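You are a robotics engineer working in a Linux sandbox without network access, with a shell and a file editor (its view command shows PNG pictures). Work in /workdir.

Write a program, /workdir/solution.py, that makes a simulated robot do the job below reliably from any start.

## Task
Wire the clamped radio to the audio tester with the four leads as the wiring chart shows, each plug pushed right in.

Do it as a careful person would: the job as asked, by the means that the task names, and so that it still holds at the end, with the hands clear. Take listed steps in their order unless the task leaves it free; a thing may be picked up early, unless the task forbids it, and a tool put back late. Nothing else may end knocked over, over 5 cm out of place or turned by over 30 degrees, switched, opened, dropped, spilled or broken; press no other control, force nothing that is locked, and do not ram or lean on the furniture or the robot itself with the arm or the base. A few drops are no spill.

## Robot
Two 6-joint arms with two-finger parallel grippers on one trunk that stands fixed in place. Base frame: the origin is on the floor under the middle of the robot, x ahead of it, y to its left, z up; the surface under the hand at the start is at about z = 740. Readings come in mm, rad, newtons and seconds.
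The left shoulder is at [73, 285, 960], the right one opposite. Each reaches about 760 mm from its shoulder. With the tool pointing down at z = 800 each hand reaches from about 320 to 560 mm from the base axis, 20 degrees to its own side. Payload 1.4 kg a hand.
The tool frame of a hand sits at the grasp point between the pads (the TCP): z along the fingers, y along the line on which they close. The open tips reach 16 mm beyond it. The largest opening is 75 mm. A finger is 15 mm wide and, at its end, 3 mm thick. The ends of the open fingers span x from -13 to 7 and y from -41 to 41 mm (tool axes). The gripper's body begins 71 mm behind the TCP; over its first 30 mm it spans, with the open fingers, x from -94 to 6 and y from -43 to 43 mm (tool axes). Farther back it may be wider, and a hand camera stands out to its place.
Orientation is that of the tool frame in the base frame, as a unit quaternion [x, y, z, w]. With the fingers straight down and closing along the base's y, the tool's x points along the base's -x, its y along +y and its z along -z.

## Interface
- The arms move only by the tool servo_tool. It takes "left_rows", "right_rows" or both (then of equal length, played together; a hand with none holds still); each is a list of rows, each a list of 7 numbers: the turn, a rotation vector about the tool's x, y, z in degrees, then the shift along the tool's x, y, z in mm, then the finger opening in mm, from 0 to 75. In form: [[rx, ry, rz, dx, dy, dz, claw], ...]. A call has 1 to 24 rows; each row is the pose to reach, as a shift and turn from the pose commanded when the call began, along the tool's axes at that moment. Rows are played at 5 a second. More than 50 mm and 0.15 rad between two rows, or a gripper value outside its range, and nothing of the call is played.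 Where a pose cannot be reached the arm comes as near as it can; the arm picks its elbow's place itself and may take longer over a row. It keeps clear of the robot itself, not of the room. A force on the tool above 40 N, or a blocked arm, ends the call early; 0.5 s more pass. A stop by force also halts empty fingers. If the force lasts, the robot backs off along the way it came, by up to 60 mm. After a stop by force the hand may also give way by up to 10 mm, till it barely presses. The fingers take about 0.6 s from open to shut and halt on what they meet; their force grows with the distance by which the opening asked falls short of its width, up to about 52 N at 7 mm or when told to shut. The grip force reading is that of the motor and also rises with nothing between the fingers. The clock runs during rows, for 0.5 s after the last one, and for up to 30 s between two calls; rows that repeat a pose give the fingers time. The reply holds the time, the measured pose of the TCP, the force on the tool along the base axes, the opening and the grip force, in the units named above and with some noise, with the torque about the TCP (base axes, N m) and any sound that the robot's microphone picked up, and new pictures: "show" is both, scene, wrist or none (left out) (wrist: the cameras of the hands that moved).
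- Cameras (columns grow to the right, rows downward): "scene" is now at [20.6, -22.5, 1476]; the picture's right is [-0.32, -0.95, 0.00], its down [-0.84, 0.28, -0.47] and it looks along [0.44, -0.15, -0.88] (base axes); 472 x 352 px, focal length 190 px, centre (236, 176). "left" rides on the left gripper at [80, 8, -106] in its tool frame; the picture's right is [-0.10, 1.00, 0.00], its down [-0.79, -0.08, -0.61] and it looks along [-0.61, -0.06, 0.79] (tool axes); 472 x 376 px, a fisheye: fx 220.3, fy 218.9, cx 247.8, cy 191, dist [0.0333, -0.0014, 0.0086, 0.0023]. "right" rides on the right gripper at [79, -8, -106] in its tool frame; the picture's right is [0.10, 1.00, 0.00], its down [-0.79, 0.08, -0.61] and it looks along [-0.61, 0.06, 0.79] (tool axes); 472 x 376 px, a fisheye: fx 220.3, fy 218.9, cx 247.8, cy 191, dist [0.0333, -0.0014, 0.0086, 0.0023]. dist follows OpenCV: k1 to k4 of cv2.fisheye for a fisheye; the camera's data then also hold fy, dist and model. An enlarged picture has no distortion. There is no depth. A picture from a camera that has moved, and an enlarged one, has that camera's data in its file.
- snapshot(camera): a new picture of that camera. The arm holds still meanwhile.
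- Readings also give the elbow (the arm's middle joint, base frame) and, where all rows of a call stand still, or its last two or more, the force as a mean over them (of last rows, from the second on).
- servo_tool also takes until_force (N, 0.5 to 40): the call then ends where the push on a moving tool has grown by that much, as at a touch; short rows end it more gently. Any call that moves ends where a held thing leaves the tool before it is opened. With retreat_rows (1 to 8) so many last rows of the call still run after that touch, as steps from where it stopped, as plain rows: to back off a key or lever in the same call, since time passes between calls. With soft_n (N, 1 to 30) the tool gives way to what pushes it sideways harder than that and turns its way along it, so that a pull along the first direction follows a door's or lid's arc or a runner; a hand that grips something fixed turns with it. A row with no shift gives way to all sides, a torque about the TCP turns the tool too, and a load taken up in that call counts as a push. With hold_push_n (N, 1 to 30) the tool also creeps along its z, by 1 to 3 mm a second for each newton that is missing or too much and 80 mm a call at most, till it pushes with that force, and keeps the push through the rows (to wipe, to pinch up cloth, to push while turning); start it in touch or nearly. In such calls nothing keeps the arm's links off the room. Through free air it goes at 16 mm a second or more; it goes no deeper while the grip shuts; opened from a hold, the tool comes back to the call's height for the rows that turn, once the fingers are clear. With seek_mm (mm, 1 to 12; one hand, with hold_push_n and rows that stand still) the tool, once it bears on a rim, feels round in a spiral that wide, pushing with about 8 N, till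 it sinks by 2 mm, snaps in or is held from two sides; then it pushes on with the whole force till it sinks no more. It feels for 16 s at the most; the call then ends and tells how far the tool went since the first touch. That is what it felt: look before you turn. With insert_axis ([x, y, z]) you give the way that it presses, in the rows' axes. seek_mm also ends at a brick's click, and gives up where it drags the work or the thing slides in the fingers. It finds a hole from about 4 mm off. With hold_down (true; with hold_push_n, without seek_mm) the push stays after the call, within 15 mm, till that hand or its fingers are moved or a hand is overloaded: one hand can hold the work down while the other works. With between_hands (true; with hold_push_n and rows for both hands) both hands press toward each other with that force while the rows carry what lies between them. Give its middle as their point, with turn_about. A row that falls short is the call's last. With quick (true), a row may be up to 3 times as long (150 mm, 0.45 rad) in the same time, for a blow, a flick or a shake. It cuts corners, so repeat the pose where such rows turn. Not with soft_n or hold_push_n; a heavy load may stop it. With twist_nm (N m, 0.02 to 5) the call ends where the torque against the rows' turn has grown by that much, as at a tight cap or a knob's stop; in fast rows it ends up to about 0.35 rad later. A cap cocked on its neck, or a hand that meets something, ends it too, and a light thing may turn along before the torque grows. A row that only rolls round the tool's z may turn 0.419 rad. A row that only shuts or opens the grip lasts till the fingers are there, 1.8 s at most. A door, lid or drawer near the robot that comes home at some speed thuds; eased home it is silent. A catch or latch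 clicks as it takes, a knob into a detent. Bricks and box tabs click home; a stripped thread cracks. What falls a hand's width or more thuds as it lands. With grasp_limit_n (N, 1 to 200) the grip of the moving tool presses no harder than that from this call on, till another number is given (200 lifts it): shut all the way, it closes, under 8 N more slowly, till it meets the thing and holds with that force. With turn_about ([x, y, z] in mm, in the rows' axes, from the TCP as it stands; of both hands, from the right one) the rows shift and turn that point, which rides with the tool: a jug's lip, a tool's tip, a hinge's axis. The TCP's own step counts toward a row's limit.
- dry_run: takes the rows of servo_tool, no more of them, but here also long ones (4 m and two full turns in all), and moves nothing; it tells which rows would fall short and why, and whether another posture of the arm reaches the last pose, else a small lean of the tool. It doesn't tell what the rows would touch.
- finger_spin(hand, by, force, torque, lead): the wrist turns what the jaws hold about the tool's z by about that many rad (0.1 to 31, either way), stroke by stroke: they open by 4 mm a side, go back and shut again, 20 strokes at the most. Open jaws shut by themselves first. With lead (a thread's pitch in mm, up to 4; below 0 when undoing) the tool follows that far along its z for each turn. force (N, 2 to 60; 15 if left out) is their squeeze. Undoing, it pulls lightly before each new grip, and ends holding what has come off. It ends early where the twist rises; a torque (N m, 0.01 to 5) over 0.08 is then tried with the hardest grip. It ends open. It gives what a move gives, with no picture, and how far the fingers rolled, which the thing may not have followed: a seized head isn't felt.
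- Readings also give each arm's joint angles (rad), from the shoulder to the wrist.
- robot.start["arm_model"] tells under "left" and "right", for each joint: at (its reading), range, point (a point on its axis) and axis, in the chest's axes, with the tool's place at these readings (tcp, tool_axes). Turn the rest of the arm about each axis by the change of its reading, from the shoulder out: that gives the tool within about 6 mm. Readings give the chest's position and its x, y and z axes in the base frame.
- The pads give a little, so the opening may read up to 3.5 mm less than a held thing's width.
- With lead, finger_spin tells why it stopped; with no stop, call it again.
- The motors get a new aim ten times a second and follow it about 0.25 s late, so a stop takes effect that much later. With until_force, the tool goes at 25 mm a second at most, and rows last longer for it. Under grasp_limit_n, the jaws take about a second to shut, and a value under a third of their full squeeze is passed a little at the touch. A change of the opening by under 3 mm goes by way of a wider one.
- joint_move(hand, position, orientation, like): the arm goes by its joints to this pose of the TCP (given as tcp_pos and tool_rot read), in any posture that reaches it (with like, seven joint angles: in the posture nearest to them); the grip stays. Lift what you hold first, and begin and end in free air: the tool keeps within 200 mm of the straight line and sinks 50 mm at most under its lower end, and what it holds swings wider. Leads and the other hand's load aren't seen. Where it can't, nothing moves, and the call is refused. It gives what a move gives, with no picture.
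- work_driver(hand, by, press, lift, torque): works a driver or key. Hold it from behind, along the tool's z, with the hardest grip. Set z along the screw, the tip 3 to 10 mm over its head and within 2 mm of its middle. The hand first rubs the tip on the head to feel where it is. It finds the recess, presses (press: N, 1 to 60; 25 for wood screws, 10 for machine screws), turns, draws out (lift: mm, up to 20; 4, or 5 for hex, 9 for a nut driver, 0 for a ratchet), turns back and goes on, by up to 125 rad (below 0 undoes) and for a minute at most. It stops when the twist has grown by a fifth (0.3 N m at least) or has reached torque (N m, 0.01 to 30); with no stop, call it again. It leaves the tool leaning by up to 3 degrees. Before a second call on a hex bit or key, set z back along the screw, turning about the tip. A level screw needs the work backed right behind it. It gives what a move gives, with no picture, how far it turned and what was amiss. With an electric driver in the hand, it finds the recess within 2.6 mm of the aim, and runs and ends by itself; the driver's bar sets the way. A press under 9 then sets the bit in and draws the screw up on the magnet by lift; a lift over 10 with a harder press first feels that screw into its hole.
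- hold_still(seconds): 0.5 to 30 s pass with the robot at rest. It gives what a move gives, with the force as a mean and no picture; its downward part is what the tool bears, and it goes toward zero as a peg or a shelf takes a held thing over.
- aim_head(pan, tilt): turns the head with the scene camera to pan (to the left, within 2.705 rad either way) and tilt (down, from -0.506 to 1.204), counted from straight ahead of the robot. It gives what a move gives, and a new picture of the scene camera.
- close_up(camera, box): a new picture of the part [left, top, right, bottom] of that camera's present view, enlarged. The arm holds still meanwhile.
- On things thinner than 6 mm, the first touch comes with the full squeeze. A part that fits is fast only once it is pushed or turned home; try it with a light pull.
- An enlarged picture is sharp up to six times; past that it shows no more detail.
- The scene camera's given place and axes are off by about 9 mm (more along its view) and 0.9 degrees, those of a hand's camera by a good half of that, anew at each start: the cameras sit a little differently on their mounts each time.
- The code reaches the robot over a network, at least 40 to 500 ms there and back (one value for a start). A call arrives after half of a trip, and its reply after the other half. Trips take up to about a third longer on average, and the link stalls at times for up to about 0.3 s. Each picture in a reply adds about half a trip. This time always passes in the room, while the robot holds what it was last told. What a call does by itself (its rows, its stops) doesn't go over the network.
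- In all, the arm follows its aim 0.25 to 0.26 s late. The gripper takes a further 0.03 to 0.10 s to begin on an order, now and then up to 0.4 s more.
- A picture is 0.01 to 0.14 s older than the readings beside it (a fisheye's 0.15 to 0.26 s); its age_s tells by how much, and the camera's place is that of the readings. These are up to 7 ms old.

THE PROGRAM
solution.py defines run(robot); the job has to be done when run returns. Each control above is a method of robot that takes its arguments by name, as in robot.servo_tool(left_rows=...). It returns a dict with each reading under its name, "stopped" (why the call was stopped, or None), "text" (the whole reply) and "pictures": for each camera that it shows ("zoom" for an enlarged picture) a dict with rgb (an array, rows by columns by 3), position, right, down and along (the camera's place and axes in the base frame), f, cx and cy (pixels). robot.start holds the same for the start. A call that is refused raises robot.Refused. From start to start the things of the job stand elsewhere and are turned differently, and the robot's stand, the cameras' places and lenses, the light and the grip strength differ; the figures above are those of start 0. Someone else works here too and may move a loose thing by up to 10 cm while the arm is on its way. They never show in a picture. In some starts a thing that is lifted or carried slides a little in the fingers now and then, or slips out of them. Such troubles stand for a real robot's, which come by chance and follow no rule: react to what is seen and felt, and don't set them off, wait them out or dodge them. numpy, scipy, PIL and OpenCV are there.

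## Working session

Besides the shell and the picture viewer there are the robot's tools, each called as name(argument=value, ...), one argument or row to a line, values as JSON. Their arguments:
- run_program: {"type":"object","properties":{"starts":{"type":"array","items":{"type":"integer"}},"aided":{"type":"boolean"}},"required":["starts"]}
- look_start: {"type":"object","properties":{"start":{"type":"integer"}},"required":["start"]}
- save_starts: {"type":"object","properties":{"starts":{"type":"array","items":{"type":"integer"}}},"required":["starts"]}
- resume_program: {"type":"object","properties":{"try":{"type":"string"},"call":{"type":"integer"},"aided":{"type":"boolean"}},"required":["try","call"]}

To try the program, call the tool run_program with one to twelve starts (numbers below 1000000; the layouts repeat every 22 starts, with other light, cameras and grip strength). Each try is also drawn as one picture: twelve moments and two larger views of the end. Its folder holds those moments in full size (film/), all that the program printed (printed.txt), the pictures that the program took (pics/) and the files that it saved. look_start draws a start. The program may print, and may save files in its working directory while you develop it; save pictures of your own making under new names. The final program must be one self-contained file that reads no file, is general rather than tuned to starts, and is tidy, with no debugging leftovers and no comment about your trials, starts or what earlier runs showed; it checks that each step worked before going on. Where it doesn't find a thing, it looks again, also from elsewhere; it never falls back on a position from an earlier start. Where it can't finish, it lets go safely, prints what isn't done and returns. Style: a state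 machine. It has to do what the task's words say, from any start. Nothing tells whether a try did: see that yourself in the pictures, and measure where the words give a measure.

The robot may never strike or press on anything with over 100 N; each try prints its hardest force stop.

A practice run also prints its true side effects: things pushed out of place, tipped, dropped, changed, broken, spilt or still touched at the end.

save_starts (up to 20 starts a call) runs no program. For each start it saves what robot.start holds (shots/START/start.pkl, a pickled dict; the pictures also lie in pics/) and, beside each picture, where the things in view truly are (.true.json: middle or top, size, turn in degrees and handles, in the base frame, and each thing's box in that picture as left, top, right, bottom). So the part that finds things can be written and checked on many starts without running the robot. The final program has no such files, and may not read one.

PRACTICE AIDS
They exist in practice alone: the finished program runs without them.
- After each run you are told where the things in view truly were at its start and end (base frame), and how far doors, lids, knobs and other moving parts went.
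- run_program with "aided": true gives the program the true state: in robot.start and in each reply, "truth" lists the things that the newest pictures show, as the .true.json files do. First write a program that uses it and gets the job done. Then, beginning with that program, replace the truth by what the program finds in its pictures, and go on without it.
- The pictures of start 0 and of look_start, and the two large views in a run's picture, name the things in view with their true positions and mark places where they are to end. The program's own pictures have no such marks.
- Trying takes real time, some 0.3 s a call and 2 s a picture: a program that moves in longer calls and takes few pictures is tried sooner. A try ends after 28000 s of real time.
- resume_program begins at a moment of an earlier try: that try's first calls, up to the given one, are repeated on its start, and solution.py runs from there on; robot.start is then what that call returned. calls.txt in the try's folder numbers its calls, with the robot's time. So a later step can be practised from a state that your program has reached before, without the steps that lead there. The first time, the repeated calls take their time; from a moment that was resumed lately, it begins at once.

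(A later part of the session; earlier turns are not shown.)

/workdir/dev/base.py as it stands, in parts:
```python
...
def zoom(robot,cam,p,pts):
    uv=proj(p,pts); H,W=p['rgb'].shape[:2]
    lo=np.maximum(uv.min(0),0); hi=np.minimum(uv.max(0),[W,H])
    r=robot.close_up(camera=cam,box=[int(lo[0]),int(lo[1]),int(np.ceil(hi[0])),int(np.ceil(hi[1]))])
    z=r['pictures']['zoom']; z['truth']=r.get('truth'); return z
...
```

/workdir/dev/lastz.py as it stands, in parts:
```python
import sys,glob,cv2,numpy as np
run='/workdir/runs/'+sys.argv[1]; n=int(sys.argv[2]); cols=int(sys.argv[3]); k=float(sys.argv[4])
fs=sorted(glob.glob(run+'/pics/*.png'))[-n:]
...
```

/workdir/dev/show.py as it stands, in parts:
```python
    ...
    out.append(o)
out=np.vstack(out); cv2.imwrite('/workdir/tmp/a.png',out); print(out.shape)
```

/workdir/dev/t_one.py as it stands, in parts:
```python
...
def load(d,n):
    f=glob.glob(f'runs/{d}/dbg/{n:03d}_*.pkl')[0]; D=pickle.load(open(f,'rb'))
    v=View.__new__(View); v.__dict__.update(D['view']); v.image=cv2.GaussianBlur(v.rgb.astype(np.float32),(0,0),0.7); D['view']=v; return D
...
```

```bash
cd /workdir; wc -l runs/052_start1001/calls.txt; head -5 runs/052_start1001/calls.txt | cut -c1-250; grep -n -i "snap\|pop\|stopp\|force" runs/052_start1001/calls.txt | cut -c1-200 | head -40; cat dev/hook.py | head -120
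```

```text
598 runs/052_start1001/calls.txt
1 1.8 s servo_tool
2 3.6 s servo_tool
3 5.2 s aim_head
4 5.7 s close_up
5 6.2 s close_up
# ================= development hooks =================
import os, pickle, time, traceback, sys
np.set_printoptions(precision=1, suppress=True, linewidth=220)
DBG = {'n': 0, 't': 0.0, 'truth': None, 'state': '', 'W': None, 'reply': None, 'pic': None}
os.makedirs('dbg', exist_ok=True)
LOG = open('log.txt', 'w', buffering=1)
def log(*a): print(f"{DBG['t']:6.1f}", *a, file=LOG)
def _six(T): return np.r_[T[:3, 3], np.degrees(turn_of(T[:3, :3]))]
def _dots(im, px, col, r=0.9):
    for u in np.asarray(px).reshape(-1, 2):
        if np.abs(u).max() < 5000: cv2.circle(im, tuple(int(x) for x in np.round(u * 16)), int(r * 16), col, -1, cv2.LINE_AA, 4)
def _save(tag, im, text='', **data):
    DBG['n'] += 1; name = f"dbg/{DBG['n']:03d}_{tag}"
    im = im.copy(); cv2.putText(im, f"{DBG['n']} {tag} {text}", (3, 13), 0, 0.42, (0, 255, 255), 1, cv2.LINE_AA)
    cv2.imwrite(name + '.jpg', im[:, :, ::-1], [cv2.IMWRITE_JPEG_QUALITY, 88])
    if data: pickle.dump(data, open(name + '.pkl', 'wb'))
    return DBG['n']
def _vd(v): return {k: x for k, x in v.__dict__.items() if k != 'image'}
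def _wrap(cls, name, after):
    f = getattr(cls, name)
    def g(self, *a, **k):
        r = f(self, *a, **k)
        try: after(self, r, *a, **k)
        except Exception: log('HOOK', traceback.format_exc())
        return r
    setattr(cls, name, g)
def _true(colour, p):
    ts = [t for t in DBG['truth'] or [] if t['name'] == colour + ' plug']
    if not ts: return ''
    t = min(ts, key=lambda t: norm(np.array(t['centre']) - p)); return "true %d %d %d yaw %d tilt %d" % (*t['centre'], (t['yaw'] + 270) % 360 - 180, t['tilt'])
def _plug(tag):
    def after(self, T, guess, *a):
        im = self.view.rgb.copy(); job = DBG['W'].job; X = T if T is not None else getattr(self, 'last', T)
        if X is not None:
            _dots(im, self.view.project(place(X, self.outline(X)[0][::2])), (255, 0, 255) if T is not None else (255, 0, 0))
            _dots(im, self.view.project(place(X, [[15 + PIN_LENGTH[job.colour], 0, 0]])), (0, 255, 255), 2)
        n = _save(tag, im, f'{self.quality[0]:.2f} {self.quality[1]:.2f}', view=_vd(self.view), guess=guess, T=T, tool=job.arm.tool, colour=job.colour, gap=job.arm.gap, args=a)
        if X is not None:
            rel = _six(inv(job.arm.tool @ inv(job.hold.pose)) @ X)
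            log(f'  [{n}] {tag} {"" if T is not None else "NONE"} q {self.quality[0]:.2f} {self.quality[1]:.2f} at {X[:3, 3]} {np.degrees(heading(X)):.0f} rel {rel}', _six(inv(guess) @ X)[[0, 2]] if tag == 'hand' else '', _true(job.colour, X[:3, 3]))
    return after
def _fit(self, r, *a):
    if r[1] > getattr(self, 'quality', (-9,))[0]: self.last, self.quality = r[0], (r[1], self.scores(r[0], np.zeros((1, 3)), 1.2)[0])
_wrap(PlugFinder, 'fit', _fit)
_wrap(PlugFinder, 'on_bench', _plug('bench')); _wrap(PlugFinder, 'in_hand', _plug('hand'))
def _learn(self, T, view, hidden):
    im = view.rgb.copy(); im[hidden > 0] //= 2
    if T is not None: _dots(im, view.project(place(T, np.r_[self.rim, SOCKETS])), (255, 0, 255))
    n = _save('learn', im, view=_vd(view), hidden=hidden, pose=self.pose, name=self.name, T=T)
    log(f'  [{n}] learn', self.name, np.round(getattr(self, 'quality', 0), 2).tolist(), None if T is None else _six(T), 'guess', _six(self.pose))
_wrap(Panel, 'learn', _learn)
MOVES = []
_glide = Arm.glide
def glide(self, poses, *a, **k):
    rec = dict(state=DBG['state'], side=self.side, n=DBG['n'], t=DBG['t'], q0=self.joints, unsure=self.unsure, dist=apart(self.aim, poses[-1])[0])
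    _glide(self, poses, *a, **k)
    rec.update(q=self.joints, lag=self.turns(self.tool, poses[-1]), model=self.lag, err=self.tool[:3, 3] - poses[-1][:3, 3]); MOVES.append(rec); pickle.dump(MOVES, open('dbg/moves.pkl', 'wb'))
Arm.glide = glide
_look = Arm.look
def look(self, points):
    DBG['view'] = _look(self, points); return DBG['view']
Arm.look = look
_find_cable = Wiring.find_cable
def find_cable(self, pinch):
    r = None
    try:
        r = _find_cable(self, pinch); return r
    finally:
        v = DBG['view']; im = v.rgb.copy(); _dots(im, v.project(place(pinch, [[0, 0, 14]])), (255, 0, 0), 2)
        if r is not None: _dots(im, v.project(place(r, [[x, 0, 14] for x in (-8, 0, 8)])), (255, 0, 255), 2)
        n = _save('cable', im, view=_vd(v), pinch=pinch, tool=self.job.arm.tool); log(f'  [{n}] cable', None if r is None else _six(inv(pinch) @ r))
Wiring.find_cable = find_cable
_wrap(Wiring, 'presence', lambda self, r, c, n: log('  presence', c, n, round(float(r), 2)))
_wrap(Wiring, 'lift', lambda self, r, arm, plug: log('  gap', arm.gap))
_wrap(Planner, 'job', lambda self, r, c, n, p, arms: len(arms) == 1 and log('  replanned', r and (np.degrees([r.hold.lean, r.hold.roll]), r.spot is not None)))
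_wrap(Arm, 'grip', lambda self, r, o, **k: o < 5 and log('  shut', self.gap, DBG['reply'][self.side + '_grasp_force']))
_wrap(Panel, 'track', lambda self, T, view, hidden, guess, reach: DBG.update(track=(self, T, view, hidden, guess, reach)))
def _sight(self, ok, *a):
    P, T, view, hidden, guess, reach = DBG['track']; im = view.rgb.copy(); arm = self.job.arm; X = arm.tool @ self.grip
    cv2.drawContours(im, cv2.findContours(hidden, cv2.RETR_LIST, cv2.CHAIN_APPROX_NONE)[0], -1, (0, 120, 255), 1)
    if T is not None: _dots(im, view.project(place(T, P.rim)), (255, 0, 255)); _dots(im, view.project(place(T, SOCKETS)), (255, 128, 0), 1.6)
    _dots(im, view.project(place(X, PlugFinder(view, self.job.colour).outline(X)[0][::2])), (0, 255, 0))
    _dots(im, view.project(place(X, [[15 + PIN_LENGTH[self.job.colour], 0, 0]])), (0, 255, 255), 1.6)
    n = _save('sight', im, f"{DBG['state']} {self.miss if T is not None else 'NONE'}", view=_vd(view), hidden=hidden, guess=guess, reach=reach, name=P.name, T=T, tool=arm.tool, grip=self.grip, colour=self.job.colour, gap=arm.gap)
    if T is None: log(f'  [{n}] sight NONE', np.round(getattr(P, 'quality', 0), 2).tolist())
    else: log(f'  [{n}] miss', self.miss, 'tilt', _six(inv(T) @ X)[3:], _true(self.job.colour, X[:3, 3]))
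_wrap(Wiring, 'sight', _sight)
def _choose(self, job):
    L = self.layout; b = L.bench; im = L.rgb.copy(); im[~L.seen] = im[~L.seen] * 0.6
    for c in COLOURS:
        for sc, T in L.plugs(c) if any((c, u) not in self.work.seated for u in UNITS) else []:
            a, e = b.cells(place(T, [[0, 0, 0], [30, 0, 0]])).astype(int); cv2.arrowedLine(im, tuple(map(int, a)), tuple(map(int, e)), (255, 0, 255), 1)
            cv2.putText(im, f'{sc:.2f}', (int(a[0]) - 10, int(a[1]) - 9), 0, 0.33, (0, 0, 255), 1)
    pt = lambda T: tuple(int(x) for x in b.cells(T[:3, 3])); text = 'None'
    if isinstance(job, Job):
        cv2.circle(im, pt(job.plug), 16, (0, 255, 255), 1); h = job.hold
        if job.spot is not None: cv2.circle(im, pt(job.spot), 8, (0, 0, 255), 1)
        text = f'{job.colour} {job.arm.side} -> {job.unit}{"" if job.spot is None else " RELAY"} cost {job.cost:.1f} lean {np.degrees(h.lean):.0f} roll {np.degrees(h.roll):.0f}{" back" * h.backward}' + ('' if job.spot is None else f' spot {job.spot[:2, 3]} {np.degrees(heading(job.spot)):.0f}')
        extra = f'at {job.plug[:2, 3]} {np.degrees(heading(job.plug)):.0f} ' + _true(job.colour, job.plug[:3, 3])
    elif job:
        cv2.arrowedLine(im, pt(job.tool), pt(shifted(job.tool, job.pull)), (0, 255, 255), 1); text = f'tug {job.colour} {job.arm.side}'; extra = f'{job.tool[:2, 3]} by {job.pull[:2]}'
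    else: extra = ''
    n = _save('layout', im, text, layout=dict(rgb=L.rgb, seen=L.seen, bench=(b.front, b.back, b.right, b.left)), panels={k: p.pose for k, p in self.work.panels.items()}, seated=set(self.work.seated), sockets=self.work.sockets, failures=dict(self.work.failures))
    log(f'[{n}] JOB', text, extra)
_wrap(Planner, 'choose', _choose)
_camera_offset = camera_offset
def camera_offset(view, tool, gap):
    r = _camera_offset(view, tool, gap); n = _save('tips', view.rgb, view=_vd(view), tool=tool, gap=gap); log(f'  [{n}] offset', r); return r
for _s in State:
    if _s is not State.DONE:
        def _mk(name, f):
            def g(self):
                DBG['state'] = name
                if name not in ('choose', 'line_up', 'carry', 'grasp', 'approach'): log(name.upper())
                try: return f(self)
                except Exception as e: log('!!', name, type(e).__name__, str(e)[:160]); raise
            return g
        setattr(Wiring, _s.name.lower(), _mk(_s.name.lower(), getattr(Wiring, _s.name.lower())))
class _Robot:
    def __init__(self, robot): self._r = robot; self.start = robot.start; self.Refused = robot.Refused; self.calls = self.pics = 0
```

```bash
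cd /workdir; cat dev/parts/00_head.py; cat dev/parts/50_arm.py
```

```text
"""Wire the clamped radio to the audio tester as the wiring chart shows.

Lengths are in mm and angles in rad. A pose is a 4 x 4 matrix in the base frame. A plug's frame sits in the
middle of its body with x along the pin; a panel's frame sits in the middle of its row of sockets with x into
the unit.
"""
import re
from collections import Counter
from dataclasses import dataclass, replace
from enum import Enum, auto
from itertools import combinations, islice, product

import cv2
import numpy as np
from numpy.linalg import inv, norm
from scipy.optimize import linear_sum_assignment
from scipy.spatial.transform import Rotation

BENCH_Z = 740.0
MAT_RGB = (112.0, 150.0, 112.0)
COLOURS = ("red", "yellow", "white", "black")
UNITS = ("radio", "tester")
ENDS = tuple(product(COLOURS, UNITS))

PLUG_HALF = np.array([15.0, 7.5, 7.5])
PLUG_ROUNDING = 2.5
PLUG_Z = BENCH_Z + PLUG_HALF[2]
GLINT = {"red": 0.15, "yellow": 0.15, "white": 0.05, "black": 0.3}          # of the outline, lost to reflections
PIN_LENGTH = {"red": 10.0, "yellow": 14.0, "white": 14.0, "black": 30.0}
PIN_RADIUS = {"red": 2.75, "yellow": 1.75, "white": 1.75, "black": 3.15}
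PIN_SHEEN = 1.4                                                             # rounding of the long pin's visible outline

SOCKETS = np.array([[0.0, y, 0.0] for y in (63, 21, -21, -63)])
SOCKET_Z = BENCH_Z + 46.0
LABEL_Z = 14.3
FACE = {"radio": (88.4, -27.5, 21.7), "tester": (93.8, -44.6, 21.7)}        # half width, foot, top
HOUSING = {"radio": ((-4, -101, -46), (175, 101, 27)), "tester": ((0, -95, -46), (141, 95, 23))}

FINGER = np.array([[7, 0, 16], [-3, 0, 16], [7, 3, 16], [-3, 3, 16],            # y counts from the pad outward
                   [7, 7, -5], [7, 0, -5], [-23, 0, -5], [-23, 5, -5],
                   [7, 0, -55], [7, 25, -55], [-70, 2, -55], [-70, 25, -55]], float)
FINGER_TIP = np.array([6.5, 1.5, 15.5])

OPEN, PINCH_OPEN = 27.0, 34.0               # the fingers' opening around a plug and around a cable
PLUG_GAP = 14.1                             # the opening that the fingers read when shut on a plug
PINCHED = 3.0                               # the opening that holds a cable without crushing it
LEAST_LEAN = 0.3                            # of the hand, for it to clear the panel while pushing a plug in
HOVER = 60.0                                # above a lying plug, for the first look at it
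CARRY_Z, TRAVEL_Z = BENCH_Z + 80, BENCH_Z + 135
# ---------------------------------------------------------------- arms

class Interrupted(Exception):
    """A move ended early, or has no way."""


class Arm:
    """One arm. Its joints are soft, so the pose that it aims at and the pose that it reads are kept apart."""
    JOINTS = [0, 1, 3, 4, 5, 6]
    STIFFNESS = np.array([80e3, 80e3, 80e3, 10e3, 10e3, 10e3])          # N mm per rad
    FRICTION = np.array([3.5, 10, 5, 6.5, 4.5, 5]) / 1000               # by so much a joint trails its aim
    WORKING = np.array([0.3, 0.5, 1.5, 1.0, 1.57, 0.0])
    FOLDED = np.array([-0.5, -0.5, 2.2, 1.2, 1.57, 0.0])

    def __init__(self, robot, side):
        self.robot, self.side = robot, side
        model, chest = robot.start["arm_model"][side], np.array(robot.start["chest position"])
        self.zero, self.limits = np.array(model["at"])[self.JOINTS], np.array(model["range"])[self.JOINTS]
        self.pivots, self.axes = np.array(model["point"])[self.JOINTS] + chest, unit(model["axis"])[self.JOINTS]
        self.zero_pose = pose(model["tcp"] + chest, Rotation.from_matrix(np.array(model["tool_axes"]).T).as_matrix())
        self._read(robot.start)
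        self.aim, self.opening = self.tool, float(np.clip(self.gap, 0, 75))
        self.lens, self.lens_tool = View(robot.start["pictures"][side]), self.tool
        self.camera_offset = None
        self.rest = self.FOLDED.copy()
        self.lag, self.unsure = np.zeros(6), True
        self.heard = Counter()

    def _read(self, reply):
        side = self.side
        self.tool = pose(reply[f"{side}_tcp_pos"], Rotation.from_quat(reply[f"{side}_tool_rot"]).as_matrix())
        self.joints = np.array(reply[f"{side}_joint angles"])[self.JOINTS]
        self.gap, self.squeeze = reply[f"{side}_finger_gap"], reply[f"{side}_grasp_force"]

    def _call(self, control, **arguments):
        reply = control(**arguments)
        self.heard.update(re.findall(r"\w+", str(reply.get("heard"))))
        return reply

    @property
    def holding(self):
        return self.opening == 0 and self.gap > 10

    def forward(self, joints):
        """The tool's pose at these joint angles, and its Jacobian."""
        T, pivots, axes = np.eye(4), [], []
        for pivot, axis, angle in zip(self.pivots, self.axes, joints - self.zero):
            pivots.append(place(T, pivot))
            axes.append(T[:3, :3] @ axis)
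            rotation = turn(axis * angle)
            T = T @ pose(pivot - rotation @ pivot, rotation)
        T = T @ self.zero_pose
        return T, np.vstack([np.cross(axes, T[:3, 3] - np.array(pivots)).T, np.transpose(axes)])

    def solve(self, T, margin=0.0):
        """Joint angles that reach T and keep `margin` from their limits and from a straight elbow, or None."""
        low, high = self.limits[:, 0] + margin, self.limits[:, 1] - margin
        low[2] = 0.3 + 3 * margin
        joints, weights = self.WORKING, np.array([1, 1, 1, 200, 200, 200])
        for _ in range(30):
            there, jacobian = self.forward(joints)
            error = weights * np.r_[T[:3, 3] - there[:3, 3], turn_of(T[:3, :3] @ there[:3, :3].T)]
            if norm(error) < 0.05:
                return joints
            jacobian = jacobian * weights[:, None]
            step = np.linalg.solve(jacobian.T @ jacobian + 4 * np.eye(6), jacobian.T @ error)
            joints = np.clip(joints + step * min(1, 0.5 / np.abs(step).max()), low, high)
        return None

    def reaches(self, *poses):
        return all(self.solve(T, 0.1) is not None for T in poses)

    def within_reach(self, T):
        """T, drawn toward the shoulder where the arm cannot reach it as it is."""
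        inward = unit((self.pivots[0] - T[:3, 3]) * [1, 1, 0])
        poses = [shifted(T, step * inward) for step in (0, 20, 40, 70)]
        return next((X for X in poses if self.solve(X) is not None), poses[-1])

    def unsteadiness(self, T):
        """How prone the arm is to sway at T, with its elbow near straight or its wrist bent far sideways."""
        joints = self.angles(T)
        return ramp(joints[2], 1.0, 0.6) + 0.18 * ramp(abs(joints[4] - np.pi / 2), 0.42, 0.55)

    def points(self, gap):
        """Points that fill the fingers, the gripper's body, the camera and the wrist, in the tool frame."""
        fingers = [lattice([np.interp(z, [-55, 16], [-70, -3]), 0, z], [7, np.interp(z, [-55, -5, 16], [25, 7, 3]), z])
                   for z in np.linspace(-66, 16, 9)]
        finger = np.vstack(fingers) + [0, gap / 2, 0]
        camera = place(inv(self.lens_tool), self.lens.origin) + [5, 0, -6]
        return np.vstack([finger, finger * [1, -1, 1], lattice([-94, -43, -101], [6, 43, -71]),
                          lattice(camera - 22, camera + 22), lattice([-85, -48, -240], [5, 48, -101], 30)])

    def play(self, poses, opening=None, **options):
        """Aims at these poses in turn, and tells whether it got through. A stop not asked for raises Interrupted."""
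        self.opening = self.opening if opening is None else float(opening)
        for first in range(0, len(poses), 24):
            part = poses[first:first + 24]
            steps = [inv(self.aim) @ T for T in part]
            rows = [np.r_[np.degrees(turn_of(D[:3, :3])), D[:3, 3], self.opening].tolist() for D in steps]
            reply = self._call(self.robot.servo_tool, **{f"{self.side}_rows": rows}, **options)
            self._read(reply)
            self.aim = self.tool if reply["stopped"] else part[-1]
            if reply["stopped"]:
                self.unsure = True
                if "until_force" not in options:
                    raise Interrupted(reply["stopped"])
                return False
        return True

    def strain(self, poses):
        """Plays poses that bend the joints against a held thing, and tells whether no stop cut them short."""
        try:
            return self.play(poses, quick=True)
        except Interrupted:
            if not self.holding:
                raise
            return False

    def turns(self, A, B):
        """How far the joints turn to take the tool from A to B, both near where it is."""
        weights = np.array([1, 1, 1, 200, 200, 200])
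        way = np.r_[B[:3, 3] - A[:3, 3], turn_of(B[:3, :3] @ A[:3, :3].T)]
        return np.linalg.lstsq(self.forward(self.joints)[1] * weights[:, None], way * weights, rcond=0.01)[0]

    def turned(self, T, turns):
        """T carried along with the tool when the joints turn so far."""
        return self.forward(self.joints + turns)[0] @ inv(self.forward(self.joints)[0]) @ T

    def glide(self, poses, opening=None, **options):
        """Plays poses that end in free air. Where the tool comes to rest tells anew where the robot truly aims."""
        way = [self.aim] + poses
        if not self.play(poses, opening, **options):
            return
        for A, B in list(zip(way, way[1:]))[-4:]:
            self.lag = np.clip(self.lag + self.turns(A, B), -self.FRICTION, self.FRICTION)
        surprise = self.lag - self.turns(self.tool, self.aim)
        if not self.unsure and apart(way[0], way[-1])[0] < 55:
            surprise = 0.5 * np.clip(surprise, -0.012, 0.012)
        self.aim, self.unsure = self.turned(self.aim, surprise), False

    def go(self, *poses, opening=None, stride=30.0, **options):
        self.glide(through(self.aim, *poses, stride=stride), opening, **options)

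    def grip(self, opening, **options):
        self.play([self.aim] * 2, opening, **options)

    def touch_down(self, T):
        """Lowers the hand from above T till it bears on the mat; a stop well above T comes of the joints' friction."""
        for _ in range(4):
            self.play(straight(self.aim, shifted(T, [0, 0, -24]), 4), until_force=4)
            if self.tool[2, 3] < T[2, 3] + 6.5:
                break

    def arc(self, postures, count):
        """The tool's poses while the joints turn evenly from here through these postures."""
        start = self.solve(self.aim)
        postures = [self.joints if start is None else start, *postures]
        return [self.forward(q)[0] for a, b in zip(postures, postures[1:]) for q in np.linspace(a, b, count)]

    def swing(self, *postures, opening=None):
        way, stops = self.arc(postures, 200), [self.aim]
        for T, following in zip(way, way[1:]):
            if (np.array(apart(stops[-1], following)) > (40, 0.12)).any():
                stops.append(T)
        self.glide(through(*stops, way[-1], stride=49), opening)

    def travel(self, T, opening=None):
        """Goes to T in a straight line if the arm can follow one, else by its joints."""
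        if all(self.solve(X) is not None for X in straight(self.aim, T)):
            self.go(T, opening=opening)
        else:
            self.swing(self.angles(T), opening=opening)

    def climb(self):
        """Lifts a low hand to the travelling height."""
        if self.tool[2, 3] < TRAVEL_Z - 15:
            self.go(self.within_reach(at_height(self.aim, TRAVEL_Z)))

    def angles(self, T):
        joints = self.solve(T)
        if joints is None:
            raise Interrupted("out of reach")
        return joints

    def leading(self, T):
        """The aim that brings the tool to T although its joints stick."""
        return self.turned(T, self.FRICTION * np.clip(self.turns(self.tool, T) / 0.004, -1, 1))

    def pressing(self, T, point, force):
        """The aim that bends the joints just so that the tool, held at T, bears on `point` with this force."""
        joints = self.angles(T)
        torques = self.forward(joints)[1].T @ np.r_[force, np.cross(point - T[:3, 3], force)]
        return self.forward(np.clip(joints + torques / self.STIFFNESS, *self.limits.T))[0]

    def look(self, points):
        """An enlarged picture of these points from the hand's camera, once the arm has stopped swaying."""
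        offset = np.zeros(3) if self.camera_offset is None else self.camera_offset
        for attempt in range(4):
            if attempt:
                self._read(self._call(self.robot.hold_still, seconds=attempt))
            box = self.lens.frame(place(self.lens_tool, place(inv(self.tool), points) - offset))
            picture = self._call(self.robot.close_up, camera=self.side, box=box)["pictures"]["zoom"]
            sway = picture["position"] - place(self.tool @ inv(self.lens_tool), self.lens.origin)
            self.tool = shifted(self.tool, sway)
            if norm(sway) < 1:
                break
        return View(picture, self.tool[:3, :3] @ offset, self.lens.mat)

    def fingers(self):
        return finger_bodies(self.tool, self.gap)


def leaning(lean):
    """The tool's axes in a plug's frame: fingers down, and tipped toward the pin by `lean`."""
    return turn([0, -lean, 0]) @ np.diag([-1.0, 1.0, -1.0])


@dataclass(frozen=True)
class Hold:
    """A way to grip a plug; with `backward` the hand is turned round, which serves only for moving the plug."""
    lean: float
    roll: float = 0.0
    backward: bool = False

    @property
    def cost(self):
        return (abs(self.lean - 0.58) + abs(self.roll)) / 0.44 + self.backward

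    @property
    def pushes(self):
        return self.lean > LEAST_LEAN and not self.backward

    @property
    def upright(self):
        return replace(self, roll=0.0)

    @property
    def pose(self):
        """The tool's pose in the plug's frame: above cables on the mat, and short of the plug's front."""
        axes = leaning(self.lean)
        heel, toe = axes @ FINGER[0], axes @ FINGER[1]
        ahead = min(4.0, 8.5 - 24.5 * np.tan(0.75 - self.lean)) if self.pushes else 4.0
        return (pose(rotation=turn([self.roll, 0, 0]) @ turn([0, 0, np.pi * self.backward]))
                @ pose([ahead - toe[0], 0, 4.3 - PLUG_HALF[2] - heel[2]], axes))
```

```bash
cd /workdir; cat runs/052_start1001/pics/651_zoom.json; cat > dev/t_track.py <<'E'
import sys,glob,json,cv2,numpy as np
run='/workdir/runs/'+sys.argv[1]; c=np.array([float(a) for a in sys.argv[2:5]])
out=[]
xs,ys=np.meshgrid(np.arange(-45,35,0.4),np.arange(-30,30,0.4),indexing='ij')
P=c+np.stack([-xs,-ys,0*xs],-1)
for f in sorted(glob.glob(run+'/pics/*zoom.json')):
    j=json.load(open(f))
    pos=np.array(j['position'])
    if pos[2]<1350: continue
    d=P-pos; z=d@np.array(j['along'])
    u=j['cx']+j['f']*(d@np.array(j['right']))/z; v=j['cy']+j['f']*(d@np.array(j['down']))/z
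    im=cv2.imread(f.replace('.json','.png'))
    if u[100,75]<0 or v[100,75]<0 or u[100,75]>im.shape[1] or v[100,75]>im.shape[0]: continue
    o=cv2.remap(im,u.astype(np.float32),v.astype(np.float32),cv2.INTER_CUBIC)
    cv2.putText(o,f.split('/')[-1][:3],(2,12),0,0.45,(0,255,255),1)
    out.append(o)
cols=8
while len(out)%cols: out.append(0*out[0])
im=np.vstack([np.hstack(out[i:i+cols]) for i in range(0,len(out),cols)]); cv2.imwrite('/workdir/tmp/a.png',im); print(im.shape)
E
python3 dev/t_track.py 052_start1001 489 -381 790
```

```text
{"position": [29.1, -15.2, 1482.0], "right": [-0.1978, -0.9802, 0.0], "down": [-0.8247, 0.1664, -0.5406], "along": [0.5299, -0.1069, -0.8413], "f": 1853.7, "cx": -450.4, "cy": 228.8, "age_s": 0.082}(800, 1200, 3)
```

View /workdir/tmp/a.png

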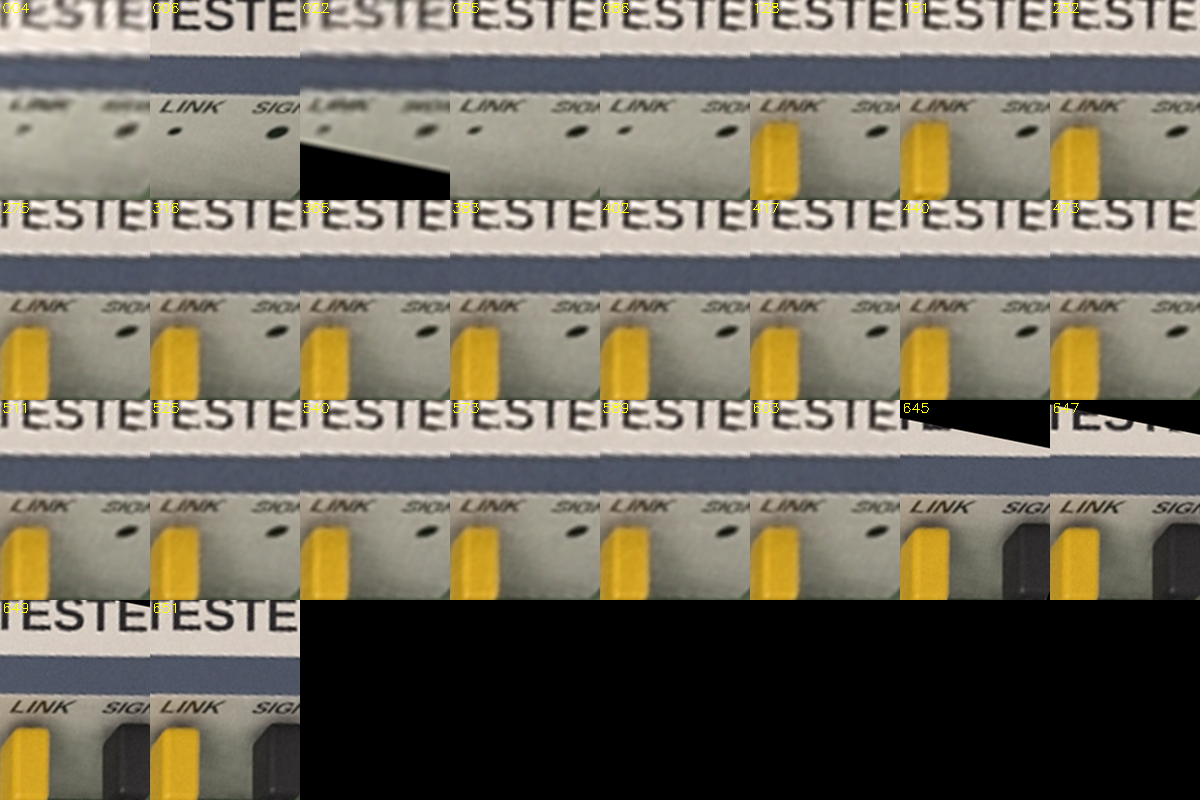

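```bash
cd /workdir; cat > dev/picz.py <<'E'
import sys,glob,cv2,numpy as np
run='/workdir/runs/'+sys.argv[1]; cols=int(sys.argv[2]); k=float(sys.argv[3]); ns=[]
for a in sys.argv[4:]:
    if '-' in a: lo,hi=map(int,a.split('-')); ns+=range(lo,hi+1)
    else: ns.append(int(a))
ims=[]
for n in ns:
    for f in glob.glob(f'{run}/pics/{n:03d}_*.png'):
        i=cv2.resize(cv2.imread(f),None,fx=k,fy=k,interpolation=cv2.INTER_AREA); cv2.putText(i,str(n),(2,12),0,0.45,(0,255,255),1); ims.append(i)
rows=[ims[i:i+cols] for i in range(0,len(ims),cols)]
W=max(sum(i.shape[1] for i in r) for r in rows); out=[]
for r in rows:
    h=max(i.shape[0] for i in r); o=np.zeros((h,W,3),np.uint8); x=0
    for i in r: o[:i.shape[0],x:x+i.shape[1]]=i; x+=i.shape[1]
    out.append(o)
out=np.vstack(out); cv2.imwrite('/workdir/tmp/a.png',out); print(out.shape)
E
python3 dev/picz.py 052_start1001 4 0.68 181-233; sed -n 181,233p runs/052_start1001/calls.txt | tr '\n' ';'
```

```text
(1605, 1284, 3)
181 302.3 s close_up;182 303.8 s servo_tool;183 304.1 s close_up;184 305.8 s servo_tool;185 306.1 s close_up;186 307.6 s servo_tool;187 307.9 s close_up;188 309.6 s servo_tool;189 309.9 s close_up;190 311.7 s servo_tool;191 312.9 s servo_tool;192 314.9 s servo_tool;193 317.3 s servo_tool;194 318.8 s servo_tool;195 320.6 s servo_tool;196 322.4 s servo_tool;197 323.9 s servo_tool;198 325.3 s servo_tool;199 329.6 s servo_tool;200 329.9 s close_up;201 330.4 s close_up;202 330.9 s close_up;203 342.1 s servo_tool;204 343.4 s servo_tool;205 343.8 s close_up;206 345.6 s servo_tool;207 346.0 s close_up;208 348.0 s hold_still;209 348.4 s close_up;210 350.4 s servo_tool;211 350.7 s close_up;212 352.0 s servo_tool;213 352.3 s close_up;214 354.2 s hold_still;215 354.6 s close_up;216 356.8 s servo_tool;217 358.3 s servo_tool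;218 360.3 s servo_tool;219 362.6 s servo_tool;220 362.9 s close_up;221 364.9 s servo_tool;222 365.3 s close_up;223 368.4 s servo_tool;224 368.8 s close_up;225 370.4 s servo_tool;226 370.7 s close_up;227 372.4 s servo_tool;228 372.7 s close_up;229 375.4 s servo_tool;230 375.7 s close_up;231 379.9 s servo_tool;232 380.2 s close_up;233 384.5 s servo_tool;
```

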